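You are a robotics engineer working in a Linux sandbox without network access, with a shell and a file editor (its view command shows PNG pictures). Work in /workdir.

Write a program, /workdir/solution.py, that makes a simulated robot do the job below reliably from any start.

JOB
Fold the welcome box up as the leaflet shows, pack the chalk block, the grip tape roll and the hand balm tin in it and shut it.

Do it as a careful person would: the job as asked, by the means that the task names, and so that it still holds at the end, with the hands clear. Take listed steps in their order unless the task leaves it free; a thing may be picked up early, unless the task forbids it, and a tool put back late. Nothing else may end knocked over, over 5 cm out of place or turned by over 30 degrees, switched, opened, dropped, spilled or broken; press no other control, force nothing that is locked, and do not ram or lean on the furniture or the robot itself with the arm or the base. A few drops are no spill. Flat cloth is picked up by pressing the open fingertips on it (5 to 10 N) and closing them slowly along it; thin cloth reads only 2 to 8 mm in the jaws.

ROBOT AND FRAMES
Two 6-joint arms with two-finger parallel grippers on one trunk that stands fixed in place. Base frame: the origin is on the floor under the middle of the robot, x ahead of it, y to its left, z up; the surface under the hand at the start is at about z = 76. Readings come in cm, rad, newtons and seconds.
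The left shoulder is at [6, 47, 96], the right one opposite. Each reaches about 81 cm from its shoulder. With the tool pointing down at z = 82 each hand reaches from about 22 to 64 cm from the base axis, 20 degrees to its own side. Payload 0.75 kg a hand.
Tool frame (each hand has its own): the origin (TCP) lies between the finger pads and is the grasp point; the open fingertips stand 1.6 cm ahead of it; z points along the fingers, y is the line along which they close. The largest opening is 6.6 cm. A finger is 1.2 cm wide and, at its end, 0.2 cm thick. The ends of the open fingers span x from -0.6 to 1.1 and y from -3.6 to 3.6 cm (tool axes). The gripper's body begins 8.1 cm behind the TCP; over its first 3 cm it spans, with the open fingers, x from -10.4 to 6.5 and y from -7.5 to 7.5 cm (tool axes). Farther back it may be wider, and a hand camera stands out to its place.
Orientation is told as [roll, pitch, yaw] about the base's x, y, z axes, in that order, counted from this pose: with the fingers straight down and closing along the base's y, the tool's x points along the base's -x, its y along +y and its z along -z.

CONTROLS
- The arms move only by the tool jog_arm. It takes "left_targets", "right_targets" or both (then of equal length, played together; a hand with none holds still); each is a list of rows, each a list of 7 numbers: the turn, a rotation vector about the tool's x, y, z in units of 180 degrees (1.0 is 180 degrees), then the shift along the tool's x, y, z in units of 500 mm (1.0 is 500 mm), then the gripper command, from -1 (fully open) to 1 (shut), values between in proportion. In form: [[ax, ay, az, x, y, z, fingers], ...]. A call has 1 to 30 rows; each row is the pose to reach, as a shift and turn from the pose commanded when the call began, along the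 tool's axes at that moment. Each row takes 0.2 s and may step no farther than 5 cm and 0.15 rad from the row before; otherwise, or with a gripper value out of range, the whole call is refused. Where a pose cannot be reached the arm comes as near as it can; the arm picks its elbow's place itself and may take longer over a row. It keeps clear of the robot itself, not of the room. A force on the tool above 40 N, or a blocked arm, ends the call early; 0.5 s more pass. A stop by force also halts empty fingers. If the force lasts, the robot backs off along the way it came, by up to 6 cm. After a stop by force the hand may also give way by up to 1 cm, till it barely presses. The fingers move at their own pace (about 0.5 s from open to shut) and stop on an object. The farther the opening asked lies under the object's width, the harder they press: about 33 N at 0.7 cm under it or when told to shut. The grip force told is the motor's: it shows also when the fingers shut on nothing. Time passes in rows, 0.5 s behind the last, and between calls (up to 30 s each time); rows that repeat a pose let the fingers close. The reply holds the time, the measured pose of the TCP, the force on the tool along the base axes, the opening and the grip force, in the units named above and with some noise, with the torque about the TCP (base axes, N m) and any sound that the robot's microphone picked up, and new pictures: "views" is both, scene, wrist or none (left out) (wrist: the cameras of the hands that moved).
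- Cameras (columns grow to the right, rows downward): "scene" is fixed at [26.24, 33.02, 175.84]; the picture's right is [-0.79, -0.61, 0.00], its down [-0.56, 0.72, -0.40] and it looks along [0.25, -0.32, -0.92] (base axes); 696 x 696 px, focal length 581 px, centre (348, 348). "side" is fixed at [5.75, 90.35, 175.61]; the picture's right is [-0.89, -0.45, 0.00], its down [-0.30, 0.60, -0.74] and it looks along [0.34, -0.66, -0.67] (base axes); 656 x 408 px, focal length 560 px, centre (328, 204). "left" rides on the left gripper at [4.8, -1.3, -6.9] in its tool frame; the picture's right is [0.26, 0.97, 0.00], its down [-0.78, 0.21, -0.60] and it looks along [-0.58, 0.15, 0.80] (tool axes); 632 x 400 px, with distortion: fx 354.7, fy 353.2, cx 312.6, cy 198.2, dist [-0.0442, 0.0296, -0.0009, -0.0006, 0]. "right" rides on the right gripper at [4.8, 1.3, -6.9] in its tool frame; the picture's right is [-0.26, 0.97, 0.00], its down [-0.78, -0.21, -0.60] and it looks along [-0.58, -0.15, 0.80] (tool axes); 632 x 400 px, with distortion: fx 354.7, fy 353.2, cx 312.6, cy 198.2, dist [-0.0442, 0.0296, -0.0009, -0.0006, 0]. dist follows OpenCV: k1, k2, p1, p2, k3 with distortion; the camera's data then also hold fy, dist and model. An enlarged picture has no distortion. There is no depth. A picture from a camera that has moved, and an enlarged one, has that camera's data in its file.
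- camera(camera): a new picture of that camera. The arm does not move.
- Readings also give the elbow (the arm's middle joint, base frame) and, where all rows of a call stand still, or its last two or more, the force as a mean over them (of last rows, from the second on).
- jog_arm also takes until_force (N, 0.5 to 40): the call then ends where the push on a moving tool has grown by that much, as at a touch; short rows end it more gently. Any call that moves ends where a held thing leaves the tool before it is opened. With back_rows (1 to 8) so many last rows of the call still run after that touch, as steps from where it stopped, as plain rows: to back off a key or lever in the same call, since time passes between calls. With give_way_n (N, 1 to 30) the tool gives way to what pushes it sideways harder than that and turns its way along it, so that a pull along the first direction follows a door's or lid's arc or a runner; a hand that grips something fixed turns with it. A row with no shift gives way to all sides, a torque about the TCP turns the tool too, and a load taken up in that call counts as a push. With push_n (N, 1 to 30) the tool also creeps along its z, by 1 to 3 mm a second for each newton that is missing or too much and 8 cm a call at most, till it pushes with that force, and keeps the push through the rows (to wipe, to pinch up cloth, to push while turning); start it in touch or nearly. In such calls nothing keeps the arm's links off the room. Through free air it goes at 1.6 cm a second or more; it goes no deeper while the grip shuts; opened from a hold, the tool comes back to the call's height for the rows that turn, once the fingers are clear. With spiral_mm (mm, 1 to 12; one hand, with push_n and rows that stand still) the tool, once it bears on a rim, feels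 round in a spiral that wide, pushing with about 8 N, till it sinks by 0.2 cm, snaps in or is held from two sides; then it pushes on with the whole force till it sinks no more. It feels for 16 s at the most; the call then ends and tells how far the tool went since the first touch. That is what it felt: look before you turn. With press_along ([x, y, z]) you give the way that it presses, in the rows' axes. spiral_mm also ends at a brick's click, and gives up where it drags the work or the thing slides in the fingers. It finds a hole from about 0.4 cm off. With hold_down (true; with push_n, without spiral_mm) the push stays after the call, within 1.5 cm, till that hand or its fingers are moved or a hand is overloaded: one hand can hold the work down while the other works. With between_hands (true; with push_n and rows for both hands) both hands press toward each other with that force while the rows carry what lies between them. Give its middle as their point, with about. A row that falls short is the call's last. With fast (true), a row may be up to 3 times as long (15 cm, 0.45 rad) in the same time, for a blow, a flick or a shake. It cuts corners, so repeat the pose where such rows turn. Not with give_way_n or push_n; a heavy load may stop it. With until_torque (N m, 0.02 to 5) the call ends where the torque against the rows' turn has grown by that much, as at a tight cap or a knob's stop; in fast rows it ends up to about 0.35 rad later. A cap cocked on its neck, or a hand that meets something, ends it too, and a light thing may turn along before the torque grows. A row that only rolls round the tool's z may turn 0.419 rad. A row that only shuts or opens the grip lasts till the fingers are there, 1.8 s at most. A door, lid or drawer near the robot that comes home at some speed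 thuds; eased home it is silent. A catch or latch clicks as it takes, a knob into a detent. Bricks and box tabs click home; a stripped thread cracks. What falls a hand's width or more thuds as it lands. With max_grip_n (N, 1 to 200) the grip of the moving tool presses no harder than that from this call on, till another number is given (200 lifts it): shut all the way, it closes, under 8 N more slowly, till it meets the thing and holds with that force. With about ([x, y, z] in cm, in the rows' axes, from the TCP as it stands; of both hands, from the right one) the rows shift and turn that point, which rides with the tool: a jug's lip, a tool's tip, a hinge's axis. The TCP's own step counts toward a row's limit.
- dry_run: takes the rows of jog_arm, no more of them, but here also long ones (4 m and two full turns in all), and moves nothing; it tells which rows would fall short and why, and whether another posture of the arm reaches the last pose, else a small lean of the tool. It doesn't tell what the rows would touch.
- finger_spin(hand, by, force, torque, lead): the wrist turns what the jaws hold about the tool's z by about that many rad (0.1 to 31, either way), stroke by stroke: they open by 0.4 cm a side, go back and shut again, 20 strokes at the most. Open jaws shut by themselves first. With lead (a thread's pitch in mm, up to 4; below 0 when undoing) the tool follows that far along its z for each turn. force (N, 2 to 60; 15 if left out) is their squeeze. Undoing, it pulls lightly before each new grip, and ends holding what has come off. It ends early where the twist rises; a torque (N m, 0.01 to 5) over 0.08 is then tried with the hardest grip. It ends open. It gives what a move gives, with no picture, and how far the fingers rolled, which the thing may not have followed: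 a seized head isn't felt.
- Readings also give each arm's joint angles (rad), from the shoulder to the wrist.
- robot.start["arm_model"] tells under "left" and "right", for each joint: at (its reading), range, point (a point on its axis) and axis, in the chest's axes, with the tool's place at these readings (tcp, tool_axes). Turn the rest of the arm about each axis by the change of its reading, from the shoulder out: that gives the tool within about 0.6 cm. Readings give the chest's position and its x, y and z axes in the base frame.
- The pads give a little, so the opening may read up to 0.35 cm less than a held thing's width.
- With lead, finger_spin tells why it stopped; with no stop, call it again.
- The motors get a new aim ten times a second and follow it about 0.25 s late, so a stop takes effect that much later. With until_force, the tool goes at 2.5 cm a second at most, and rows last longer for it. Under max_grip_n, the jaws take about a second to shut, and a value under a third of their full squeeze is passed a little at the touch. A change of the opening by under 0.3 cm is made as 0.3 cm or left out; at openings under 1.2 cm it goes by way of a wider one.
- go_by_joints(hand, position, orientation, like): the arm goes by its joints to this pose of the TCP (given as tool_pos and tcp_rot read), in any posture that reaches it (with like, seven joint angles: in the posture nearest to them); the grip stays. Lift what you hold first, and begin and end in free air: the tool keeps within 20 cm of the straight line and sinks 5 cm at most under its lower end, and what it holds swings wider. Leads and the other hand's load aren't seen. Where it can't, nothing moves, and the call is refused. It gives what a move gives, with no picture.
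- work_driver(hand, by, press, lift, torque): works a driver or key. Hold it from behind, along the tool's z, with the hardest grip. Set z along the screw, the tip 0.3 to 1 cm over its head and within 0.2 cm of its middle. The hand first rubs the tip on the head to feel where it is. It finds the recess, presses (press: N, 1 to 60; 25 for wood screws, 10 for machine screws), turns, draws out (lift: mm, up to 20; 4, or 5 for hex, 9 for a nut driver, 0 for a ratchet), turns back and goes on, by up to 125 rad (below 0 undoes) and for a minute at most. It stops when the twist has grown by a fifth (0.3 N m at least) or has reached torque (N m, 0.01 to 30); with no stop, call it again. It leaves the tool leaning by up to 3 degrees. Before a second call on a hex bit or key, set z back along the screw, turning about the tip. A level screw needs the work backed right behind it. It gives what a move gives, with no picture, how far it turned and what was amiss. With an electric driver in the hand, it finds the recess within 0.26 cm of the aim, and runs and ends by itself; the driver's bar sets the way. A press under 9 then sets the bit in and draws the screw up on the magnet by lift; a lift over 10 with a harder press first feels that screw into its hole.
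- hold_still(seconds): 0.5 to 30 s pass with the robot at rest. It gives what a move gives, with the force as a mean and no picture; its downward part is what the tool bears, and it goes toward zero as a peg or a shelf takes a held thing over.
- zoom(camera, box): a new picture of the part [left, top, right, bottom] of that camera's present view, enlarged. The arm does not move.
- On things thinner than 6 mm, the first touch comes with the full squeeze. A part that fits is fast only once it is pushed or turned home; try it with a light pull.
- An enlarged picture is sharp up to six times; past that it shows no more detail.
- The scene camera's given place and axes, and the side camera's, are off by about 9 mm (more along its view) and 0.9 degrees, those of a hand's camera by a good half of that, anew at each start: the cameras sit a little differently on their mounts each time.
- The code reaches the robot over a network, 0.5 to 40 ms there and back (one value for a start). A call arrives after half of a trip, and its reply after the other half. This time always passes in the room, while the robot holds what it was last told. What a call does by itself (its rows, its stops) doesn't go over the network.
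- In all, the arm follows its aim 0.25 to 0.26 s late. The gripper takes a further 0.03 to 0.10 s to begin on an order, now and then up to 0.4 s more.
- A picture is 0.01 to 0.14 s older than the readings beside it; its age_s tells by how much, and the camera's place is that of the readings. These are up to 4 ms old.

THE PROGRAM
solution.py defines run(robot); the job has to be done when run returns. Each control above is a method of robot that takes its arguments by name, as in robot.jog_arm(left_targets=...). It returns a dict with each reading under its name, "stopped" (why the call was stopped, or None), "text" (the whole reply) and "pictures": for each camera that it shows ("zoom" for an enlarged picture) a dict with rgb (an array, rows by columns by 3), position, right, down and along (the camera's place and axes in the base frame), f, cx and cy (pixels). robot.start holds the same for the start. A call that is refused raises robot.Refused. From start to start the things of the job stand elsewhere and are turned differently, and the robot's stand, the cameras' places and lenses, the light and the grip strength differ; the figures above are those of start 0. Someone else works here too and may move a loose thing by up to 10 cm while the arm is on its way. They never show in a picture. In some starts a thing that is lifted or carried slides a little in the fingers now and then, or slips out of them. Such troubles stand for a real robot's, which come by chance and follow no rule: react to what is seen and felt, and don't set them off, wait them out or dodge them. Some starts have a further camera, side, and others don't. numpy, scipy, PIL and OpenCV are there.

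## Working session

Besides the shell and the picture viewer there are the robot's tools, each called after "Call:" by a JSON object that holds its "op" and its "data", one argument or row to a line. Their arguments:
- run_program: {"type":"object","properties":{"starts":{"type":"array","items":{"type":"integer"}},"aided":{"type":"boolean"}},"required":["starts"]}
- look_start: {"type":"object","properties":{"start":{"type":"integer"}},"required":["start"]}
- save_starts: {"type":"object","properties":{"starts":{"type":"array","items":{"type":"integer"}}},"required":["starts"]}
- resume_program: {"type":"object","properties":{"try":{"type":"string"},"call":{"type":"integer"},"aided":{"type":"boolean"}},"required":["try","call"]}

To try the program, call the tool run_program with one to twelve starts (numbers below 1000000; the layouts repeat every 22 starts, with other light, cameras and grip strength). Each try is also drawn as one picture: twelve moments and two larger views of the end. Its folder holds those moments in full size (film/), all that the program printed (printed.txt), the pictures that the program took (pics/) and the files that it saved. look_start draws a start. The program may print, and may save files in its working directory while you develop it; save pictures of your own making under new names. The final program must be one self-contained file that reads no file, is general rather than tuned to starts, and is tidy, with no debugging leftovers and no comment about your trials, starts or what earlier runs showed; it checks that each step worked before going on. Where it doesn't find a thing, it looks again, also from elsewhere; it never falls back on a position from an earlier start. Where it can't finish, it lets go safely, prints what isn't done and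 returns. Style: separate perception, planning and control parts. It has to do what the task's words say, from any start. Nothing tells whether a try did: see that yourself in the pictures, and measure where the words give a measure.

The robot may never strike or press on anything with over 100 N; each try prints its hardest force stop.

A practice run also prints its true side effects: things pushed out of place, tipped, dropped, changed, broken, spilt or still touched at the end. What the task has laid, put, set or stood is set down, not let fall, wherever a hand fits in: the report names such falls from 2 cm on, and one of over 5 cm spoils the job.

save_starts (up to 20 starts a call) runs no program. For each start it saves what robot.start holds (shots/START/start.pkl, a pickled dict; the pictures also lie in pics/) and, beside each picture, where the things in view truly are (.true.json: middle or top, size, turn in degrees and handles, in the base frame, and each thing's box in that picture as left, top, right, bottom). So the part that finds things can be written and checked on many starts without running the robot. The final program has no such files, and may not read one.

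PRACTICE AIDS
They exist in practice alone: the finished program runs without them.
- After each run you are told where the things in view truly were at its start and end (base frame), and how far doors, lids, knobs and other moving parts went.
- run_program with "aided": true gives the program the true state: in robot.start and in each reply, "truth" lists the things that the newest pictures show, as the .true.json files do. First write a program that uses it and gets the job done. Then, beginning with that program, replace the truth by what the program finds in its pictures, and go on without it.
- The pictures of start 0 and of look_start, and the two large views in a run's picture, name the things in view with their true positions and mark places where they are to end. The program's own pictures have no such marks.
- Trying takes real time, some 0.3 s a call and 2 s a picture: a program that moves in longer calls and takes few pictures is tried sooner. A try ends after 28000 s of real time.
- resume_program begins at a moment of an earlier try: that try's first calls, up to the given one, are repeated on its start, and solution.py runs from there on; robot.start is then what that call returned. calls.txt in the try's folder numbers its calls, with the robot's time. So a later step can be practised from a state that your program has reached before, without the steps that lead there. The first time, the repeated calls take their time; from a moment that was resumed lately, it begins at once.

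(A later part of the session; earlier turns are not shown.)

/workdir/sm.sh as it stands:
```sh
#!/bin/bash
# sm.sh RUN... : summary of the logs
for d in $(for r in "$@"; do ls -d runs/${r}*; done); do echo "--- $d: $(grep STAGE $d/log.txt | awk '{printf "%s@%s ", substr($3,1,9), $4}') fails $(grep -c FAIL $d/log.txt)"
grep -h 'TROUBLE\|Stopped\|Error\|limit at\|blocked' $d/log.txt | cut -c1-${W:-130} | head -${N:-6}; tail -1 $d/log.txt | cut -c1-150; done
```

Call:
{"op": "run_program", "data": {
  "starts": [1,9,3,14,2,4,5,6,10,13,19,20],
  "aided": true
}}

```text
start 1: the program ran to its end; ended at 1547 s after 645 calls; force stops 0; side effects: none; picture: runs/071_start1/film.png
truly, at the start (base frame, cm): welcome box middle [50.7, 19.2, 76.1], turned -27.0 degrees; chalk block middle [34.6, -14.1, 78.3], turned -6.0 degrees; welcome box inside top [50.8, 19.3, 76.3], turned -27.0 degrees; grip tape roll middle [43.5, -15.7, 78.1], turned -10.0 degrees; hand balm tin middle [52.3, -17.3, 78.1], turned -10.0 degrees; goods board middle [43.5, -15.7, 76.4], turned -10.0 degrees; welcome box left front ear middle [36.7, 15.7, 76.1], turned to -0.0 degrees (shut 90.0, open 0.0); welcome box inner wall middle [44.1, 6.5, 76.1], turned to 0.0 degrees (shut 90.0, open 0.0); welcome box wall top middle [45.2, 8.7, 76.1], turned to 0.0 degrees (shut 90.0, open 0.0); table box left latch middle [63.7, -27.7, 87.9], turned to 148.0 degrees (shut 0.0, open 150.0); welcome box front wall middle [46.4, 10.9, 76.1], turned to -0.0 degrees (shut 90.0, open 0.0); welcome box left side middle [41.1, 24.1, 76.1], turned to 0.0 degrees (shut 90.0, open 0.0); welcome box right front ear middle [55.9, 5.7, 76.1], turned to -0.0 degrees (shut 90.0, open 0.0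); welcome box left back ear middle [45.3, 32.4, 76.1], turned to 0.0 degrees (shut 90.0, open 0.0); welcome box right side middle [60.3, 14.2, 76.1], turned to -0.0 degrees (shut 90.0, open 0.0); welcome box back wall middle [55.0, 27.5, 76.1], turned to -0.0 degrees (shut 90.0, open 0.0)
truly, at the end (base frame, cm): welcome box middle [41.2, 20.4, 76.1], turned -10.0 degrees; chalk block middle [41.3, 23.4, 77.7], turned 81.0 degrees; welcome box inside top [41.2, 20.5, 76.3], turned -10.0 degrees; grip tape roll middle [45.8, 18.4, 77.5], turned 29.0 degrees; hand balm tin middle [36.2, 20.1, 77.5], turned 37.0 degrees; teal t-shirt middle [39.8, -58.6, 79.0], its own corners (two of the hem, then the upper outer ends) [[32.1, -56.5, 76.2], [38.7, -61.4, 76.5], [38.6, -67.1, 76.1], [34.3, -49.6, 76.1]], the middle of its top edge [49.7, -61.0, 76.9], 18% lying open; kitchen scale tare button middle [54.4, -81.5, 77.9], slid to -0.0 (shut 0.0, open 0.2); table box right latch middle [64.3, -62.4, 87.9], turned to 148.0 degrees (shut 0.0, open 150.0)
truly, parts that move: welcome box left front ear turns from 90 (shut) to 0 (open) degrees: -0 at the start, -4.1 to 139.2 on the way, 89.5 at the end; welcome box inner wall turns from 90 (shut) to 0 (open) degrees: 0 at the start, -0.9 to 108.2 on the way, 93.4 at the end; welcome box wall top turns from 90 (shut) to 0 (open) degrees: 0 at the start, 0 to 158.3 on the way, 85.9 at the end; table box left latch turns from 0 (shut) to 150 (open) degrees: 148 at the start, 148 to 148 on the way, 148 at the end; welcome box front wall turns from 90 (shut) to 0 (open) degrees: -0 at the start, -0.5 to 89.9 on the way, 89.3 at the end; welcome box left side turns from 90 (shut) to 0 (open) degrees: 0 at the start, 0 to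 136.4 on the way, 89.7 at the end; welcome box right front ear turns from 90 (shut) to 0 (open) degrees: -0 at the start, -14.4 to 133.8 on the way, 89.5 at the end; welcome box left back ear turns from 90 (shut) to 0 (open) degrees: 0 at the start, -4.1 to 139.4 on the way, 89.5 at the end

start 9: the program ran to its end; ended at 1589 s after 651 calls; force stops 2, the hardest at 40 N; side effects: none; picture: runs/071_start9/film.png
truly, at the start (base frame, cm): welcome box middle [56.7, 30.2, 76.1], turned -22.0 degrees; chalk block middle [40.5, 9.0, 78.3], turned -87.0 degrees; welcome box inside top [56.8, 30.3, 76.3], turned -22.0 degrees; grip tape roll middle [40.4, 0.0, 78.1], turned -91.0 degrees; hand balm tin middle [40.3, -9.0, 78.1], turned -91.0 degrees; goods board middle [40.4, 0.0, 76.4], turned -91.0 degrees; welcome box left front ear middle [43.1, 25.4, 76.1], turned to -0.0 degrees (shut 90.0, open 0.0); welcome box left side middle [46.7, 34.2, 76.1], turned to 0.0 degrees (shut 90.0, open 0.0); welcome box left back ear middle [50.2, 42.8, 76.1], turned to 0.0 degrees (shut 90.0, open 0.0); welcome box front wall middle [53.2, 21.5, 76.1], turned to -0.0 degrees (shut 90.0, open 0.0); welcome box wall top middle [52.3, 19.2, 76.1], turned to 0.0 degrees (shut 90.0, open 0.0); welcome box inner wall middle [51.4, 17.0, 76.1], turned to 0.0 degrees (shut 90.0, open 0.0); welcome box back wall middle [60.2, 38.8, 76.1], turned to -0.0 degrees (shut 90.0, open 0.0); table box left latch middle [68.7, -12.7, 87.9], turned to 148.0 degrees (shut 0.0, open 150.0); welcome box left lid wing middle [54.5, 50.9, 76.1], turned to 0.0 degrees (shut 90.0, open 0.0); welcome box right front ear middle [63.1, 17.3, 76.1], turned to -0.0 degrees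 (shut 90.0, open 0.0)
truly, at the end (base frame, cm): welcome box middle [42.3, 19.7, 76.2], turned -10.0 degrees; chalk block middle [42.9, 22.7, 77.7], turned -9.0 degrees; welcome box inside top [42.3, 19.9, 76.3], turned -10.0 degrees; grip tape roll middle [46.5, 17.8, 77.6], turned -44.0 degrees; hand balm tin middle [37.4, 19.5, 77.5], turned -37.0 degrees; teal t-shirt middle [44.8, -43.6, 79.0], its own corners (two of the hem, then the upper outer ends) [[37.1, -41.5, 76.2], [43.7, -46.4, 76.5], [43.6, -52.1, 76.1], [39.3, -34.6, 76.1]], the middle of its top edge [54.7, -46.0, 76.9], 18% lying open
truly, parts that move: welcome box left front ear turns from 90 (shut) to 0 (open) degrees: -0 at the start, -5.4 to 139.5 on the way, 89.5 at the end; welcome box left side turns from 90 (shut) to 0 (open) degrees: 0 at the start, 0 to 137 on the way, 89.8 at the end; welcome box left back ear turns from 90 (shut) to 0 (open) degrees: 0 at the start, -5.4 to 140.8 on the way, 89.3 at the end; welcome box front wall turns from 90 (shut) to 0 (open) degrees: -0 at the start, -0.2 to 90.6 on the way, 89.3 at the end; welcome box wall top turns from 90 (shut) to 0 (open) degrees: 0 at the start, 0 to 158.4 on the way, 95.1 at the end; welcome box inner wall turns from 90 (shut) to 0 (open) degrees: 0 at the start, -1.1 to 104.4 on the way, 84 at the end; welcome box back wall turns from 90 (shut) to 0 (open) degrees: -0 at the start, -2.2 to 90.6 on the way, 87.2 at the end; table box left latch turns from 0 (shut) to 150 (open) degrees: 148 at the start, 148 to 148 on the way, 148 at the end

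start 3: the program ran to its end; ended at 1417 s after 584 calls; force stops 0; side effects: none; picture: runs/071_start3/film.png
truly, at the start (base frame, cm): welcome box middle [44.9, 35.8, 76.1], turned -129.0 degrees; chalk block middle [36.8, -4.3, 78.3], turned 25.0 degrees; welcome box inside top [45.0, 35.7, 76.3], turned -129.0 degrees; grip tape roll middle [45.2, -1.0, 78.1], turned 21.0 degrees; hand balm tin middle [53.6, 2.2, 78.1], turned 21.0 degrees; goods board middle [45.2, -1.0, 76.4], turned 21.0 degrees; welcome box back wall middle [52.1, 29.9, 76.1], turned to -0.0 degrees (shut 90.0, open 0.0); table box left latch middle [58.7, -12.7, 87.9], turned to 148.0 degrees (shut 0.0, open 150.0); welcome box right side middle [38.0, 27.4, 76.1], turned to 0.0 degrees (shut 90.0, open 0.0); welcome box front wall middle [37.6, 41.7, 76.1], turned to -0.0 degrees (shut 90.0, open 0.0); welcome box left side middle [51.7, 44.2, 76.1], turned to 0.0 degrees (shut 90.0, open 0.0); welcome box right back ear middle [45.2, 21.6, 76.1], turned to 0.0 degrees (shut 90.0, open 0.0); welcome box left back ear middle [58.9, 38.3, 76.1], turned to 0.0 degrees (shut 90.0, open 0.0); welcome box wall top middle [35.7, 43.3, 76.1], turned to -0.0 degrees (shut 90.0, open 0.0); welcome box right front ear middle [30.7, 33.5, 76.1], turned to -0.0 degrees (shut 90.0, open 0.0); welcome box left front ear middle [44.3, 50.2, 76.1], turned to -0.0 degrees (shut 90.0, open 0.0)
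truly, at the end (base frame, cm): welcome box middle [41.2, 20.0, 76.1], turned -11.0 degrees; chalk block middle [41.5, 23.0, 77.7], turned 80.0 degrees; welcome box inside top [41.2, 20.2, 76.3], turned -11.0 degrees; grip tape roll middle [45.2, 17.9, 77.5], turned 62.0 degrees; kitchen scale tare button middle [49.4, -66.5, 77.9], slid to -0.0 (shut 0.0, open 0.2); teal t-shirt middle [34.8, -43.5, 79.0], its own corners (two of the hem, then the upper outer ends) [[27.1, -41.5, 76.2], [33.7, -46.4, 76.5], [33.6, -52.1, 76.1], [29.3, -34.6, 76.1]], the middle of its top edge [44.7, -46.0, 76.9], 18% lying open; kitchen scale middle [58.0, -61.0, 76.9], turned -90.0 degrees
truly, parts that move: welcome box back wall turns from 90 (shut) to 0 (open) degrees: -0 at the start, -1.1 to 90.6 on the way, 87.2 at the end; table box left latch turns from 0 (shut) to 150 (open) degrees: 148 at the start, 148 to 148 on the way, 148 at the end; welcome box right side turns from 90 (shut) to 0 (open) degrees: 0 at the start, 0 to 140.3 on the way, 89.6 at the end; welcome box front wall turns from 90 (shut) to 0 (open) degrees: -0 at the start, -0.2 to 89.9 on the way, 89.4 at the end; welcome box left side turns from 90 (shut) to 0 (open) degrees: 0 at the start, 0 to 139.9 on the way, 89.6 at the end; welcome box right back ear turns from 90 (shut) to 0 (open) degrees: 0 at the start, -12.4 to 145.2 on the way, 89.5 at the end; welcome box left back ear turns from 90 (shut) to 0 (open) degrees: 0 at the start, -8.5 to 140.7 on the way, 89.5 at the end; welcome box wall top turns from 90 (shut) to 0 (open) degrees: -0 at the start, -0 to 158 on the way, 89 at the end

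start 14: the program ran to its end; ended at 2358 s after 1033 calls; force stops 0; side effects: none; picture: runs/071_start14/film.png
truly, at the start (base frame, cm): welcome box middle [43.1, 10.0, 76.1], turned 15.0 degrees; chalk block middle [31.9, -15.8, 78.3], turned 9.0 degrees; welcome box inside top [43.0, 10.2, 76.3], turned 15.0 degrees; grip tape roll middle [40.8, -15.0, 78.1], turned 5.0 degrees; hand balm tin middle [49.8, -14.3, 78.1], turned 5.0 degrees; goods board middle [40.8, -15.0, 76.4], turned 5.0 degrees; welcome box left side middle [32.6, 7.2, 76.1], turned to -0.0 degrees (shut 90.0, open 0.0); welcome box left back ear middle [30.3, 16.2, 76.1], turned to 0.0 degrees (shut 90.0, open 0.0); welcome box left front ear middle [35.1, -2.0, 76.1], turned to -0.0 degrees (shut 90.0, open 0.0); welcome box inner wall middle [46.7, -3.8, 76.1], turned to 0.0 degrees (shut 90.0, open 0.0); welcome box left lid wing middle [28.9, 25.3, 76.1], turned to 0.0 degrees (shut 90.0, open 0.0); welcome box back wall middle [40.7, 19.0, 76.1], turned to -0.0 degrees (shut 90.0, open 0.0); welcome box wall top middle [46.1, -1.4, 76.1], turned to 0.0 degrees (shut 90.0, open 0.0); welcome box front wall middle [45.5, 1.0, 76.1], turned to -0.0 degrees (shut 90.0, open 0.0); table box left latch middle [58.7, -32.7, 87.9], turned to 148.0 degrees (shut 0.0, open 150.0); welcome box lid middle [38.4, 27.5, 76.1], turned to -0.0 degrees (shut 90.0, open 0.0)
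truly, at the end (base frame, cm): welcome box middle [45.9, 19.6, 76.2], turned -11.0 degrees; chalk block middle [46.3, 22.6, 77.7], turned 79.0 degrees; welcome box inside top [46.0, 19.7, 76.3], turned -11.0 degrees; grip tape roll middle [49.8, 17.3, 77.6], turned 41.0 degrees; hand balm tin middle [40.6, 19.2, 77.5], turned 47.0 degrees; teal t-shirt middle [34.8, -63.5, 79.0], its own corners (two of the hem, then the upper outer ends) [[27.1, -61.5, 76.2], [33.7, -66.4, 76.5], [33.6, -72.1, 76.1], [29.3, -54.6, 76.1]], the middle of its top edge [44.7, -66.0, 76.9], 18% lying open; kitchen scale middle [58.0, -81.0, 76.9], turned -90.0 degrees
truly, parts that move: welcome box left side turns from 90 (shut) to 0 (open) degrees: -0 at the start, -0 to 136.3 on the way, 89.8 at the end; welcome box left back ear turns from 90 (shut) to 0 (open) degrees: 0 at the start, -3.9 to 141 on the way, 89.2 at the end; welcome box left front ear turns from 90 (shut) to 0 (open) degrees: -0 at the start, -3.9 to 142.2 on the way, 89.5 at the end; welcome box inner wall turns from 90 (shut) to 0 (open) degrees: 0 at the start, -1 to 108 on the way, 83.9 at the end; welcome box left lid wing turns from 90 (shut) to 0 (open) degrees: 0 at the start, 0 to 151.4 on the way, 87.8 at the end; welcome box back wall turns from 90 (shut) to 0 (open) degrees: -0 at the start, -1.2 to 90.6 on the way, 85.5 at the end; welcome box wall top turns from 90 (shut) to 0 (open) degrees: 0 at the start, 0 to 158.1 on the way, 95.2 at the end; welcome box front wall turns from 90 (shut) to 0 (open) degrees: -0 at the start, -0.2 to 89.9 on the way, 89.3 at the end

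start 2: the program ran to its end; ended at 1427 s after 605 calls; force stops 2, the hardest at 40 N; side effects: none; picture: runs/071_start2/film.png
truly, at the start (base frame, cm): welcome box middle [50.2, 23.1, 76.1], turned 0.0 degrees; chalk block middle [35.0, -9.4, 78.3], turned 15.0 degrees; welcome box inside top [50.2, 23.3, 76.3], turned 0.0 degrees; grip tape roll middle [43.8, -7.6, 78.1], turned 11.0 degrees; hand balm tin middle [52.6, -5.8, 78.1], turned 11.0 degrees; welcome box left side middle [39.3, 23.0, 76.1], turned to 0.0 degrees (shut 90.0, open 0.0); welcome box left front ear middle [39.4, 13.5, 76.1], turned to -0.0 degrees (shut 90.0, open 0.0); welcome box left back ear middle [39.3, 32.3, 76.1], turned to 0.0 degrees (shut 90.0, open 0.0); goods board middle [43.8, -7.6, 76.4], turned 11.0 degrees; welcome box front wall middle [50.2, 13.8, 76.1], turned to -0.0 degrees (shut 90.0, open 0.0); welcome box back wall middle [50.1, 32.4, 76.1], turned to -0.0 degrees (shut 90.0, open 0.0); welcome box wall top middle [50.2, 11.3, 76.1], turned to 0.0 degrees (shut 90.0, open 0.0); welcome box inner wall middle [50.3, 8.9, 76.1], turned to 0.0 degrees (shut 90.0, open 0.0); welcome box left lid wing middle [40.2, 41.4, 76.1], turned to 0.0 degrees (shut 90.0, open 0.0); welcome box lid middle [50.0, 41.2, 76.1], turned to -0.0 degrees (shut 90.0, open 0.0); welcome box right side middle [61.0, 23.2, 76.1], turned to 0.0 degrees (shut 90.0, open 0.0)
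truly, at the end (base frame, cm): welcome box middle [40.1, 20.3, 76.1], turned -11.0 degrees; chalk block middle [40.5, 23.5, 77.7], turned 80.0 degrees; welcome box inside top [40.1, 20.5, 76.3], turned -11.0 degrees; grip tape roll middle [44.4, 18.3, 77.5], turned 56.0 degrees; hand balm tin middle [34.8, 19.9, 77.5], turned 50.0 degrees; teal t-shirt middle [34.8, -53.6, 79.0], its own corners (two of the hem, then the upper outer ends) [[27.1, -51.5, 76.2], [33.7, -56.4, 76.5], [33.6, -62.1, 76.1], [29.3, -44.6, 76.1]], the middle of its top edge [44.7, -56.0, 76.9], 18% lying open; table box right latch middle [59.3, -57.4, 87.9], turned to 148.0 degrees (shut 0.0, open 150.0); kitchen scale middle [58.0, -71.0, 76.9], turned -90.0 degrees
truly, parts that move: welcome box left side turns from 90 (shut) to 0 (open) degrees: 0 at the start, 0 to 139.2 on the way, 89.6 at the end; welcome box left front ear turns from 90 (shut) to 0 (open) degrees: -0 at the start, -10.1 to 135.8 on the way, 89.5 at the end; welcome box left back ear turns from 90 (shut) to 0 (open) degrees: 0 at the start, -10.1 to 148.8 on the way, 89.6 at the end; welcome box front wall turns from 90 (shut) to 0 (open) degrees: -0 at the start, -0.3 to 90.4 on the way, 89.3 at the end; welcome box back wall turns from 90 (shut) to 0 (open) degrees: -0 at the start, -0.9 to 90.6 on the way, 87.3 at the end; welcome box wall top turns from 90 (shut) to 0 (open) degrees: 0 at the start, 0 to 158.3 on the way, 87.5 at the end; welcome box inner wall turns from 90 (shut) to 0 (open) degrees: 0 at the start, -1.2 to 106.9 on the way, 92.1 at the end; welcome box left lid wing turns from 90 (shut) to 0 (open) degrees: 0 at the start, 0 to 150.1 on the way, 88.7 at the end

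start 4: the program ran to its end; ended at 1459 s after 606 calls; force stops 0; side effects: none; picture: runs/071_start4/film.png
truly, at the start (base frame, cm): welcome box middle [50.2, 19.1, 76.1], turned -17.0 degrees; chalk block middle [57.5, -17.7, 78.3], turned 159.0 degrees; welcome box inside top [50.2, 19.3, 76.3], turned -17.0 degrees; grip tape roll middle [49.4, -13.8, 78.1], turned 155.0 degrees; hand balm tin middle [41.3, -10.0, 78.1], turned 155.0 degrees; goods board middle [49.4, -13.8, 76.4], turned 155.0 degrees; welcome box left front ear middle [37.1, 13.1, 76.1], turned to -0.0 degrees (shut 90.0, open 0.0); table box left latch middle [63.7, -27.7, 87.9], turned to 148.0 degrees (shut 0.0, open 150.0); welcome box left side middle [39.8, 22.3, 76.1], turned to 0.0 degrees (shut 90.0, open 0.0); welcome box front wall middle [47.5, 10.2, 76.1], turned to -0.0 degrees (shut 90.0, open 0.0); welcome box wall top middle [46.8, 7.8, 76.1], turned to 0.0 degrees (shut 90.0, open 0.0); welcome box inner wall middle [46.1, 5.5, 76.1], turned to 0.0 degrees (shut 90.0, open 0.0); welcome box left back ear middle [42.5, 31.1, 76.1], turned to 0.0 degrees (shut 90.0, open 0.0); welcome box back wall middle [52.9, 28.1, 76.1], turned to -0.0 degrees (shut 90.0, open 0.0); welcome box right front ear middle [57.8, 6.9, 76.1], turned to -0.0 degrees (shut 90.0, open 0.0); welcome box right side middle [60.5, 16.0, 76.1], turned to 0.0 degrees (shut 90.0, open 0.0)
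truly, at the end (base frame, cm): welcome box middle [41.1, 20.2, 76.1], turned -10.0 degrees; chalk block middle [41.3, 23.3, 77.7], turned -100.0 degrees; welcome box inside top [41.1, 20.4, 76.3], turned -10.0 degrees; grip tape roll middle [45.2, 18.3, 77.5], turned -163.0 degrees; hand balm tin middle [36.2, 19.9, 77.5], turned -157.0 degrees; teal t-shirt middle [39.8, -58.6, 79.0], its own corners (two of the hem, then the upper outer ends) [[32.1, -56.5, 76.2], [38.7, -61.4, 76.5], [38.6, -67.1, 76.1], [34.3, -49.6, 76.1]], the middle of its top edge [49.7, -61.0, 76.9], 18% lying open; table box right latch middle [64.3, -62.4, 87.9], turned to 148.0 degrees (shut 0.0, open 150.0)
truly, parts that move: welcome box left front ear turns from 90 (shut) to 0 (open) degrees: -0 at the start, -10.9 to 133.8 on the way, 89.5 at the end; table box left latch turns from 0 (shut) to 150 (open) degrees: 148 at the start, 148 to 148 on the way, 148 at the end; welcome box left side turns from 90 (shut) to 0 (open) degrees: 0 at the start, 0 to 139.6 on the way, 89.6 at the end; welcome box front wall turns from 90 (shut) to 0 (open) degrees: -0 at the start, -0.2 to 89.9 on the way, 89.4 at the end; welcome box wall top turns from 90 (shut) to 0 (open) degrees: 0 at the start, 0 to 158.7 on the way, 88.1 at the end; welcome box inner wall turns from 90 (shut) to 0 (open) degrees: 0 at the start, -1.2 to 108.1 on the way, 92.5 at the end; welcome box left back ear turns from 90 (shut) to 0 (open) degrees: 0 at the start, -10.9 to 142.6 on the way, 89.4 at the end; welcome box back wall turns from 90 (shut) to 0 (open) degrees: -0 at the start, -0.6 to 90.6 on the way, 87.2 at the end

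start 5: the program ran to its end; ended at 1513 s after 632 calls; force stops 1, the hardest at 42 N; side effects: none; picture: runs/071_start5/film.png
truly, at the start (base frame, cm): welcome box middle [41.8, 18.2, 76.1], turned -91.0 degrees; chalk block middle [47.5, -8.3, 78.3], turned -174.0 degrees; welcome box inside top [41.9, 18.2, 76.3], turned -91.0 degrees; grip tape roll middle [38.5, -8.6, 78.1], turned -178.0 degrees; hand balm tin middle [29.5, -8.9, 78.1], turned -178.0 degrees; welcome box front wall middle [32.4, 18.4, 76.1], turned to -0.0 degrees (shut 90.0, open 0.0); welcome box wall top middle [30.0, 18.4, 76.1], turned to -0.0 degrees (shut 90.0, open 0.0); welcome box inner wall middle [27.5, 18.5, 76.1], turned to 0.0 degrees (shut 90.0, open 0.0); goods board middle [38.5, -8.6, 76.4], turned -178.0 degrees; welcome box right front ear middle [32.0, 7.6, 76.1], turned to -0.0 degrees (shut 90.0, open 0.0); welcome box right side middle [41.5, 7.4, 76.1], turned to 0.0 degrees (shut 90.0, open 0.0); welcome box left front ear middle [32.5, 29.2, 76.1], turned to -0.0 degrees (shut 90.0, open 0.0); welcome box left side middle [42.0, 29.0, 76.1], turned to 0.0 degrees (shut 90.0, open 0.0); welcome box back wall middle [51.1, 18.0, 76.1], turned to -0.0 degrees (shut 90.0, open 0.0); welcome box right back ear middle [50.8, 7.2, 76.1], turned to 0.0 degrees (shut 90.0, open 0.0); welcome box left back ear middle [51.2, 28.8, 76.1], turned to 0.0 degrees (shut 90.0, open 0.0)
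truly, at the end (base frame, cm): welcome box middle [41.0, 19.9, 76.1], turned -10.0 degrees; chalk block middle [41.5, 23.0, 77.7], turned -100.0 degrees; welcome box inside top [41.1, 20.0, 76.3], turned -10.0 degrees; grip tape roll middle [45.1, 17.7, 77.5], turned -128.0 degrees; hand balm tin middle [35.9, 19.4, 77.5], turned -122.0 degrees; teal t-shirt middle [34.8, -53.5, 79.0], its own corners (two of the hem, then the upper outer ends) [[27.1, -51.5, 76.2], [33.7, -56.4, 76.5], [33.6, -62.1, 76.1], [29.3, -44.6, 76.1]], the middle of its top edge [44.7, -56.0, 76.9], 18% lying open; kitchen scale tare button middle [49.4, -76.5, 77.9], slid to -0.0 (shut 0.0, open 0.2); table box right latch middle [59.3, -57.3, 87.9], turned to 148.0 degrees (shut 0.0, open 150.0); kitchen scale middle [58.0, -71.0, 76.9], turned -90.0 degrees
truly, parts that move: welcome box front wall turns from 90 (shut) to 0 (open) degrees: -0 at the start, -0.2 to 90.6 on the way, 89.4 at the end; welcome box wall top turns from 90 (shut) to 0 (open) degrees: -0 at the start, -0 to 158.6 on the way, 85.5 at the end; welcome box inner wall turns from 90 (shut) to 0 (open) degrees: 0 at the start, -1.1 to 108.6 on the way, 94.4 at the end; welcome box right front ear turns from 90 (shut) to 0 (open) degrees: -0 at the start, -18.7 to 127.8 on the way, 89.5 at the end; welcome box right side turns from 90 (shut) to 0 (open) degrees: 0 at the start, 0 to 142.7 on the way, 89.6 at the end; welcome box left front ear turns from 90 (shut) to 0 (open) degrees: -0 at the start, -7.3 to 140.7 on the way, 89.5 at the end; welcome box left side turns from 90 (shut) to 0 (open) degrees: 0 at the start, 0 to 137.7 on the way, 89.6 at the end; welcome box back wall turns from 90 (shut) to 0 (open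) degrees: -0 at the start, -2 to 90.6 on the way, 87.2 at the end

start 6: the program ran to its end; ended at 1617 s after 658 calls; force stops 1, the hardest at 40 N; side effects: none; picture: runs/071_start6/film.png
truly, at the start (base frame, cm): welcome box middle [41.4, 14.4, 76.1], turned -57.0 degrees; chalk block middle [28.1, -11.1, 78.3], turned -10.0 degrees; welcome box inside top [41.6, 14.5, 76.3], turned -57.0 degrees; grip tape roll middle [36.8, -13.3, 78.1], turned -14.0 degrees; hand balm tin middle [45.5, -15.5, 78.1], turned -14.0 degrees; welcome box front wall middle [33.6, 9.3, 76.1], turned to -0.0 degrees (shut 90.0, open 0.0); welcome box left front ear middle [27.6, 18.3, 76.1], turned to -0.0 degrees (shut 90.0, open 0.0); welcome box wall top middle [31.5, 8.0, 76.1], turned to 0.0 degrees (shut 90.0, open 0.0); welcome box inner wall middle [29.5, 6.7, 76.1], turned to 0.0 degrees (shut 90.0, open 0.0); welcome box left side middle [35.6, 23.5, 76.1], turned to -0.0 degrees (shut 90.0, open 0.0); goods board middle [36.8, -13.3, 76.4], turned -14.0 degrees; welcome box right front ear middle [39.3, 0.1, 76.1], turned to 0.0 degrees (shut 90.0, open 0.0); welcome box back wall middle [49.3, 19.4, 76.1], turned to -0.0 degrees (shut 90.0, open 0.0); welcome box right side middle [47.3, 5.3, 76.1], turned to 0.0 degrees (shut 90.0, open 0.0); welcome box left back ear middle [43.4, 28.5, 76.1], turned to 0.0 degrees (shut 90.0, open 0.0); table box left latch middle [58.7, -27.7, 87.9], turned to 148.0 degrees (shut 0.0, open 150.0)
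truly, at the end (base frame, cm): welcome box middle [41.1, 19.2, 76.2], turned -13.0 degrees; chalk block middle [41.7, 22.3, 77.7], turned -12.0 degrees; welcome box inside top [41.1, 19.4, 76.3], turned -13.0 degrees; grip tape roll middle [44.8, 17.2, 77.6], turned 16.0 degrees; hand balm tin middle [35.9, 19.1, 77.5], turned 26.0 degrees; teal t-shirt middle [34.8, -58.5, 79.0], its own corners (two of the hem, then the upper outer ends) [[27.1, -56.5, 76.2], [33.7, -61.4, 76.5], [33.6, -67.1, 76.1], [29.3, -49.6, 76.1]], the middle of its top edge [44.7, -61.0, 76.9], 18% lying open; kitchen scale middle [58.0, -76.0, 76.9], turned -90.0 degrees
truly, parts that move: welcome box front wall turns from 90 (shut) to 0 (open) degrees: -0 at the start, -1.7 to 90.6 on the way, 89.3 at the end; welcome box left front ear turns from 90 (shut) to 0 (open) degrees: -0 at the start, -12.9 to 139.6 on the way, 89.5 at the end; welcome box wall top turns from 90 (shut) to 0 (open) degrees: 0 at the start, 0 to 158.1 on the way, 95.1 at the end; welcome box inner wall turns from 90 (shut) to 0 (open) degrees: 0 at the start, -0.9 to 105.1 on the way, 84 at the end; welcome box left side turns from 90 (shut) to 0 (open) degrees: -0 at the start, -0 to 140.5 on the way, 89.8 at the end; welcome box right front ear turns from 90 (shut) to 0 (open) degrees: 0 at the start, -10.9 to 128.6 on the way, 89.5 at the end; welcome box back wall turns from 90 (shut) to 0 (open) degrees: -0 at the start, -1.1 to 90.6 on the way, 87.2 at the end; welcome box right side turns from 90 (shut) to 0 (open) degrees: 0 at the start, 0 to 139.6 on the way, 89.8 at the end

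start 10: the program ran to its end; ended at 914 s after 367 calls; force stops 0; side effects: none; picture: runs/071_start10/film.png
truly, at the start (base frame, cm): welcome box middle [47.2, 18.2, 76.1], turned -27.0 degrees; chalk block middle [31.2, -4.1, 78.3], turned -66.0 degrees; welcome box inside top [47.3, 18.4, 76.3], turned -27.0 degrees; grip tape roll middle [34.3, -12.5, 78.1], turned -70.0 degrees; hand balm tin middle [37.5, -20.9, 78.1], turned -70.0 degrees; goods board middle [34.3, -12.5, 76.4], turned -70.0 degrees; welcome box left front ear middle [33.2, 14.7, 76.1], turned to -0.0 degrees (shut 90.0, open 0.0); welcome box left side middle [37.6, 23.2, 76.1], turned to 0.0 degrees (shut 90.0, open 0.0); welcome box front wall middle [42.9, 10.0, 76.1], turned to -0.0 degrees (shut 90.0, open 0.0); welcome box wall top middle [41.8, 7.7, 76.1], turned to 0.0 degrees (shut 90.0, open 0.0); welcome box inner wall middle [40.6, 5.6, 76.1], turned to 0.0 degrees (shut 90.0, open 0.0); table box left latch middle [58.7, -22.7, 87.9], turned to 148.0 degrees (shut 0.0, open 150.0); welcome box left back ear middle [41.9, 31.4, 76.1], turned to 0.0 degrees (shut 90.0, open 0.0); welcome box back wall middle [51.5, 26.5, 76.1], turned to -0.0 degrees (shut 90.0, open 0.0); welcome box right front ear middle [52.4, 4.8, 76.1], turned to -0.0 degrees (shut 90.0, open 0.0); welcome box right side middle [56.8, 13.3, 76.1], turned to -0.0 degrees (shut 90.0, open 0.0)
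truly, at the end (base frame, cm): welcome box middle [41.3, 22.4, 76.2], turned 6.0 degrees; chalk block middle [31.2, -4.1, 78.3], turned -66.0 degrees; welcome box inside top [41.2, 22.6, 76.3], turned 6.0 degrees; grip tape roll middle [34.3, -12.5, 78.1], turned -70.0 degrees; hand balm tin middle [37.5, -20.9, 78.1], turned -70.0 degrees; teal t-shirt middle [34.8, -53.6, 79.0], its own corners (two of the hem, then the upper outer ends) [[27.1, -51.5, 76.2], [33.7, -56.4, 76.5], [33.6, -62.1, 76.1], [29.3, -44.6, 76.1]], the middle of its top edge [44.7, -56.0, 76.9], 18% lying open; kitchen scale tare button middle [49.4, -76.5, 77.9], slid to -0.0 (shut 0.0, open 0.2); welcome box lid flap middle [38.6, 48.7, 76.1], turned to 0.0 degrees (shut 90.0, open 0.0); table box right latch middle [59.3, -57.4, 87.9], turned to 148.0 degrees (shut 0.0, open 150.0); welcome box left lid wing middle [29.7, 39.7, 76.2], turned to 0.1 degrees (shut 90.0, open 0.0); kitchen scale middle [58.0, -71.0, 76.9], turned -90.0 degrees; welcome box lid middle [39.5, 40.4, 76.2], turned to 0.0 degrees (shut 90.0, open 0.0)
truly, parts that move: welcome box left front ear turns from 90 (shut) to 0 (open) degrees: -0 at the start, -10.5 to 139.9 on the way, 89.6 at the end; welcome box left side turns from 90 (shut) to 0 (open) degrees: 0 at the start, 0 to 139.4 on the way, 89.7 at the end; welcome box front wall turns from 90 (shut) to 0 (open) degrees: -0 at the start, -0.2 to 89.7 on the way, 89.6 at the end; welcome box wall top turns from 90 (shut) to 0 (open) degrees: 0 at the start, 0 to 158.3 on the way, 70.4 at the end; welcome box inner wall turns from 90 (shut) to 0 (open) degrees: 0 at the start, -1.2 to 107.7 on the way, 107.7 at the end; table box left latch turns from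 0 (shut) to 150 (open) degrees: 148 at the start, 148 to 148 on the way, 148 at the end; welcome box left back ear turns from 90 (shut) to 0 (open) degrees: 0 at the start, -10.4 to 136.2 on the way, 71.1 at the end; welcome box back wall turns from 90 (shut) to 0 (open) degrees: -0 at the start, -1.1 to 0.3 on the way, -0 at the end

start 13: the program ran to its end; ended at 1581 s after 657 calls; force stops 2, the hardest at 40 N; side effects: none; picture: runs/071_start13/film.png
truly, at the start (base frame, cm): welcome box middle [49.8, 17.1, 76.1], turned -2.0 degrees; chalk block middle [27.3, -16.8, 78.3], turned 82.0 degrees; welcome box inside top [49.8, 17.3, 76.3], turned -2.0 degrees; grip tape roll middle [29.2, -8.0, 78.1], turned 78.0 degrees; hand balm tin middle [31.1, 0.8, 78.1], turned 78.0 degrees; goods board middle [29.2, -8.0, 76.4], turned 78.0 degrees; welcome box left front ear middle [38.7, 7.9, 76.1], turned to -0.0 degrees (shut 90.0, open 0.0); welcome box left side middle [39.0, 17.5, 76.1], turned to 0.0 degrees (shut 90.0, open 0.0); welcome box left back ear middle [39.3, 26.7, 76.1], turned to 0.0 degrees (shut 90.0, open 0.0); welcome box inner wall middle [49.3, 2.9, 76.1], turned to 0.0 degrees (shut 90.0, open 0.0); table box left latch middle [58.7, -22.7, 87.9], turned to 148.0 degrees (shut 0.0, open 150.0); welcome box wall top middle [49.4, 5.3, 76.1], turned to 0.0 degrees (shut 90.0, open 0.0); welcome box front wall middle [49.5, 7.8, 76.1], turned to -0.0 degrees (shut 90.0, open 0.0); welcome box left lid wing middle [40.5, 35.8, 76.1], turned to 0.0 degrees (shut 90.0, open 0.0); welcome box back wall middle [50.1, 26.4, 76.1], turned to -0.0 degrees (shut 90.0, open 0.0)
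truly, at the end (base frame, cm): welcome box middle [40.3, 19.8, 76.1], turned -13.0 degrees; chalk block middle [40.8, 22.9, 77.7], turned 76.0 degrees; welcome box inside top [40.4, 20.0, 76.3], turned -13.0 degrees; grip tape roll middle [44.0, 18.0, 77.5], turned 136.0 degrees; hand balm tin middle [35.3, 19.8, 77.5], turned 125.0 degrees; teal t-shirt middle [34.8, -53.6, 79.0], its own corners (two of the hem, then the upper outer ends) [[27.1, -51.5, 76.2], [33.7, -56.4, 76.5], [33.6, -62.1, 76.1], [29.3, -44.6, 76.1]], the middle of its top edge [44.7, -56.0, 76.9], 18% lying open; kitchen scale middle [58.0, -71.0, 76.9], turned -90.0 degrees
truly, parts that move: welcome box left front ear turns from 90 (shut) to 0 (open) degrees: -0 at the start, -14.8 to 134.4 on the way, 89.5 at the end; welcome box left side turns from 90 (shut) to 0 (open) degrees: 0 at the start, 0 to 141.5 on the way, 89.6 at the end; welcome box left back ear turns from 90 (shut) to 0 (open) degrees: 0 at the start, -14.8 to 140.4 on the way, 89.6 at the end; welcome box inner wall turns from 90 (shut) to 0 (open) degrees: 0 at the start, -1.2 to 108.3 on the way, 94.3 at the end; table box left latch turns from 0 (shut) to 150 (open) degrees: 148 at the start, 148 to 148 on the way, 148 at the end; welcome box wall top turns from 90 (shut) to 0 (open) degrees: 0 at the start, 0 to 114.4 on the way, 86.3 at the end; welcome box front wall turns from 90 (shut) to 0 (open) degrees: -0 at the start, -0.3 to 89.8 on the way, 89.4 at the end; welcome box left lid wing turns from 90 (shut) to 0 (open) degrees: 0 at the start, 0 to 151.9 on the way, 88.6 at the end

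start 19: the program ran to its end; ended at 1658 s after 686 calls; force stops 1, the hardest at 46 N; side effects: none; picture: runs/071_start19/film.png
truly, at the start (base frame, cm): welcome box middle [41.3, 20.6, 76.1], turned 33.0 degrees; chalk block middle [31.5, -7.4, 78.3], turned 12.0 degrees; welcome box inside top [41.2, 20.7, 76.3], turned 33.0 degrees; grip tape roll middle [40.4, -6.1, 78.1], turned 8.0 degrees; hand balm tin middle [49.3, -4.7, 78.1], turned 8.0 degrees; goods board middle [40.4, -6.1, 76.4], turned 8.0 degrees; welcome box left front ear middle [37.4, 6.7, 76.1], turned to -0.0 degrees (shut 90.0, open 0.0); table box left latch middle [58.7, -17.7, 87.9], turned to 148.0 degrees (shut 0.0, open 150.0); welcome box left side middle [32.2, 14.7, 76.1], turned to 0.0 degrees (shut 90.0, open 0.0); welcome box left back ear middle [27.2, 22.5, 76.1], turned to 0.0 degrees (shut 90.0, open 0.0); welcome box inner wall middle [49.0, 8.6, 76.1], turned to 0.0 degrees (shut 90.0, open 0.0); welcome box wall top middle [47.7, 10.6, 76.1], turned to 0.0 degrees (shut 90.0, open 0.0); welcome box front wall middle [46.4, 12.7, 76.1], turned to -0.0 degrees (shut 90.0, open 0.0); welcome box back wall middle [36.2, 28.4, 76.1], turned to -0.0 degrees (shut 90.0, open 0.0); welcome box left lid wing middle [23.1, 30.7, 76.1], turned to 0.0 degrees (shut 90.0, open 0.0); welcome box lid middle [31.5, 35.8, 76.1], turned to -0.0 degrees (shut 90.0, open 0.0)
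truly, at the end (base frame, cm): welcome box middle [41.6, 20.1, 76.1], turned -11.0 degrees; chalk block middle [41.9, 23.0, 77.7], turned 80.0 degrees; welcome box inside top [41.6, 20.2, 76.3], turned -11.0 degrees; grip tape roll middle [45.6, 17.9, 77.5], turned 55.0 degrees; hand balm tin middle [36.5, 19.7, 77.5], turned 51.0 degrees; kitchen scale tare button middle [49.4, -71.5, 77.9], slid to -0.0 (shut 0.0, open 0.2); teal t-shirt middle [34.8, -48.5, 79.0], its own corners (two of the hem, then the upper outer ends) [[27.1, -46.5, 76.2], [33.7, -51.4, 76.5], [33.6, -57.1, 76.1], [29.3, -39.6, 76.1]], the middle of its top edge [44.7, -51.0, 76.9], 18% lying open; table box right latch middle [59.3, -52.3, 87.9], turned to 148.0 degrees (shut 0.0, open 150.0); kitchen scale middle [58.0, -66.0, 76.9], turned -90.0 degrees
truly, parts that move: welcome box left front ear turns from 90 (shut) to 0 (open) degrees: -0 at the start, -3.9 to 137.2 on the way, 89.5 at the end; table box left latch turns from 0 (shut) to 150 (open) degrees: 148 at the start, 148 to 148 on the way, 148 at the end; welcome box left side turns from 90 (shut) to 0 (open) degrees: 0 at the start, 0 to 136.3 on the way, 89.5 at the end; welcome box left back ear turns from 90 (shut) to 0 (open) degrees: 0 at the start, -3.9 to 144.5 on the way, 89.5 at the end; welcome box inner wall turns from 90 (shut) to 0 (open) degrees: 0 at the start, -1.1 to 108.9 on the way, 93.3 at the end; welcome box wall top turns from 90 (shut) to 0 (open) degrees: 0 at the start, 0 to 158.9 on the way, 86 at the end; welcome box front wall turns from 90 (shut) to 0 (open) degrees: -0 at the start, -0.3 to 90.6 on the way, 89.3 at the end; welcome box back wall turns from 90 (shut) to 0 (open) degrees: -0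 at the start, -1.9 to 90.6 on the way, 87.2 at the end

start 20: the program ran to its end; ended at 1740 s after 745 calls; force stops 2, the hardest at 40 N; side effects: none; picture: runs/071_start20/film.png
truly, at the start (base frame, cm): welcome box middle [51.0, 20.0, 76.1], turned 30.0 degrees; chalk block middle [59.3, -14.1, 78.3], turned -162.0 degrees; welcome box inside top [50.9, 20.1, 76.3], turned 30.0 degrees; grip tape roll middle [50.5, -16.2, 78.1], turned -166.0 degrees; hand balm tin middle [41.8, -18.3, 78.1], turned -166.0 degrees; welcome box left back ear middle [37.1, 22.7, 76.1], turned to 0.0 degrees (shut 90.0, open 0.0); welcome box left side middle [41.6, 14.6, 76.1], turned to -0.0 degrees (shut 90.0, open 0.0); welcome box back wall middle [46.4, 28.1, 76.1], turned to -0.0 degrees (shut 90.0, open 0.0); welcome box left lid wing middle [33.4, 31.1, 76.1], turned to 0.0 degrees (shut 90.0, open 0.0); welcome box left front ear middle [46.4, 6.4, 76.1], turned to -0.0 degrees (shut 90.0, open 0.0); welcome box lid middle [42.0, 35.7, 76.1], turned to -0.0 degrees (shut 90.0, open 0.0); welcome box front wall middle [55.7, 11.9, 76.1], turned to -0.0 degrees (shut 90.0, open 0.0); goods board middle [50.5, -16.2, 76.4], turned -166.0 degrees; welcome box wall top middle [56.9, 9.7, 76.1], turned to 0.0 degrees (shut 90.0, open 0.0); welcome box inner wall middle [58.1, 7.6, 76.1], turned to 0.0 degrees (shut 90.0, open 0.0); welcome box right back ear middle [55.8, 33.4, 76.1], turned to 0.0 degrees (shut 90.0, open 0.0)
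truly, at the end (base frame, cm): welcome box middle [41.4, 20.0, 76.1], turned -10.0 degrees; chalk block middle [41.4, 23.0, 77.7], turned -100.0 degrees; welcome box inside top [41.4, 20.2, 76.3], turned -10.0 degrees; grip tape roll middle [45.2, 18.1, 77.5], turned -122.0 degrees; hand balm tin middle [36.2, 19.7, 77.5], turned -126.0 degrees; teal t-shirt middle [39.8, -58.5, 79.0], its own corners (two of the hem, then the upper outer ends) [[32.1, -56.5, 76.2], [38.7, -61.4, 76.5], [38.6, -67.1, 76.1], [34.3, -49.6, 76.1]], the middle of its top edge [49.7, -61.0, 76.9], 18% lying open; table box right latch middle [64.3, -62.3, 87.9], turned to 148.0 degrees (shut 0.0, open 150.0)
truly, parts that move: welcome box left back ear turns from 90 (shut) to 0 (open) degrees: 0 at the start, -1.1 to 140.5 on the way, 89.5 at the end; welcome box left side turns from 90 (shut) to 0 (open) degrees: -0 at the start, -0 to 134.8 on the way, 89.6 at the end; welcome box back wall turns from 90 (shut) to 0 (open) degrees: -0 at the start, -0.7 to 90.6 on the way, 87.2 at the end; welcome box left lid wing turns from 90 (shut) to 0 (open) degrees: 0 at the start, 0 to 154.4 on the way, 89.1 at the end; welcome box left front ear turns from 90 (shut) to 0 (open) degrees: -0 at the start, -1.1 to 134.6 on the way, 89.5 at the end; welcome box lid turns from 90 (shut) to 0 (open) degrees: -0 at the start, -0.4 to 95.2 on the way, 95.2 at the end; welcome box front wall turns from 90 (shut) to 0 (open) degrees: -0 at the start, -0.2 to 90.6 on the way, 89.3 at the end; welcome box wall top turns from 90 (shut) to 0 (open) degrees: 0 at the start, 0 to 158.4 on the way, 86.8 at the end
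```

```bash
cd /workdir && N=3 W=150 ./sm.sh 071
```

```text
--- runs/071_start1: find_blan@0 fold_side@20 fold_ears@106 fold_fron@150 roll_over@239 fold_lid_@309 raise_bac@418 pack_all@479 shut@605  fails 1
645 over  
--- runs/071_start10: find_blan@0 fold_side@19 fold_ears@121 fold_fron@165 roll_over@235  fails 24
320 note TROUBLE the box is not made out [41.3, 22.4, 76.2] 6.0 0 top=70 inner=108 rfe=90 front=90 rs=90 rbe=77 lfe=90 ls=90 lbe=71
342 note TROUBLE the box is not made out [41.3, 22.4, 76.2] 6.0 0 rbe=77 rs=90 top=70 inner=108 rfe=90 lbe=71 front=90 ls=90 lfe=90
364 note TROUBLE the box is not made out [41.3, 22.4, 76.2] 6.0 0 rbe=77 rs=90 top=70 inner=108 rfe=90 lbe=71 front=90 ls=90 lfe=90
367 over  
--- runs/071_start13: find_blan@0 fold_side@19 fold_ears@98 fold_fron@172 roll_over@245 fold_lid_@314 raise_bac@476 pack_all@541 shut@615  fails 5
  >> 381 stopped in row 1 (left hand): the force on the tool passed its limit at 40 N (the readings are from after the stop); the commanded pose is no
  >> 396 stopped in row 9 (left hand): the force on the tool passed its limit at 40 N (the readings are from after the stop); the commanded pose is no
657 over  
--- runs/071_start14: find_blan@0 fold_side@19 fold_ears@109 fold_fron@154 roll_over@237 fold_lid_@306 raise_bac@432 pack_all@493 shut@587  fails 26
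739 note TROUBLE the lid does not stay shut [43.0, 19.6, 76.2] -11.0 0 lid=80 flap=87 top=95 lw=88 rw=89 inner=84 front=89 back=86 lfe=90 ls=90 rfe=90
903 note TROUBLE the box is not made out [44.9, 19.6, 76.2] -11.0 0 lid=80 flap=87 rw=88 top=95 lw=88 inner=84 front=89 rfe=90 rs=90 rbe=89 back=86
1030 note TROUBLE the box is not made out [45.9, 19.6, 76.2] -11.0 0 lid=80 flap=87 rw=88 top=95 lw=88 inner=84 front=89 rfe=90 rs=90 rbe=89 back=86
1033 over  
--- runs/071_start19: find_blan@0 fold_side@19 fold_ears@119 fold_fron@164 roll_over@269 fold_lid_@378 raise_bac@507 pack_all@582 shut@646  fails 1
  >> 324 stopped in row 1 (left hand): the force on the tool passed its limit at 46 N (the readings are from after the stop); the commanded pose is no
686 over  
--- runs/071_start2: find_blan@0 fold_side@19 fold_ears@109 fold_fron@153 roll_over@239 fold_lid_@306 raise_bac@435 pack_all@496 shut@563  fails 1
  >> 351 stopped in row 9 (left hand): the force on the tool passed its limit at 40 N (the readings are from after the stop); the commanded pose is no
  >> 366 stopped in row 9 (left hand): the force on the tool passed its limit at 40 N (the readings are from after the stop); the commanded pose is no
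605 over  
--- runs/071_start20: find_blan@0 fold_side@20 fold_ears@98 fold_fron@172 roll_over@270 fold_lid_@339 raise_bac@506 pack_all@593 shut@697  fails 7
  >> 408 stopped in row 9 (left hand): the force on the tool passed its limit at 40 N (the readings are from after the stop); the commanded pose is no
  >> 423 stopped in row 9 (left hand): the force on the tool passed its limit at 40 N (the readings are from after the stop); the commanded pose is no
745 over  
--- runs/071_start3: find_blan@0 fold_side@20 fold_ears@119 fold_fron@164 roll_over@260 fold_lid_@329 raise_bac@438 pack_all@499 shut@545  fails 1
584 over  
--- runs/071_start4: find_blan@0 fold_side@19 fold_ears@109 fold_fron@154 roll_over@238 fold_lid_@305 raise_bac@417 pack_all@490 shut@567  fails 1
606 over  
--- runs/071_start5: find_blan@0 fold_side@19 fold_ears@123 fold_fron@175 roll_over@247 fold_lid_@354 raise_bac@470 pack_all@531 shut@591  fails 1
  >> 302 stopped in row 1 (left hand): the force on the tool passed its limit at 42 N (the readings are from after the stop); the commanded pose is no
632 over  
--- runs/071_start6: find_blan@0 fold_side@19 fold_ears@137 fold_fron@182 roll_over@289 fold_lid_@356 raise_bac@476 pack_all@537 shut@620  fails 0
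  >> 36 stopped in row 9 (left hand): the force on the tool passed its limit at 40 N (the readings are from after the stop); the commanded pose is now
658 over  
--- runs/071_start9: find_blan@0 fold_side@19 fold_ears@100 fold_fron@145 roll_over@229 fold_lid_@299 raise_bac@477 pack_all@530 shut@602  fails 5
  >> 383 stopped in row 9 (left hand): the force on the tool passed its limit at 40 N (the readings are from after the stop); the commanded pose is no
  >> 399 stopped in row 1 (left hand): the force on the tool passed its limit at 40 N (the readings are from after the stop); the commanded pose is no
651 over  
```

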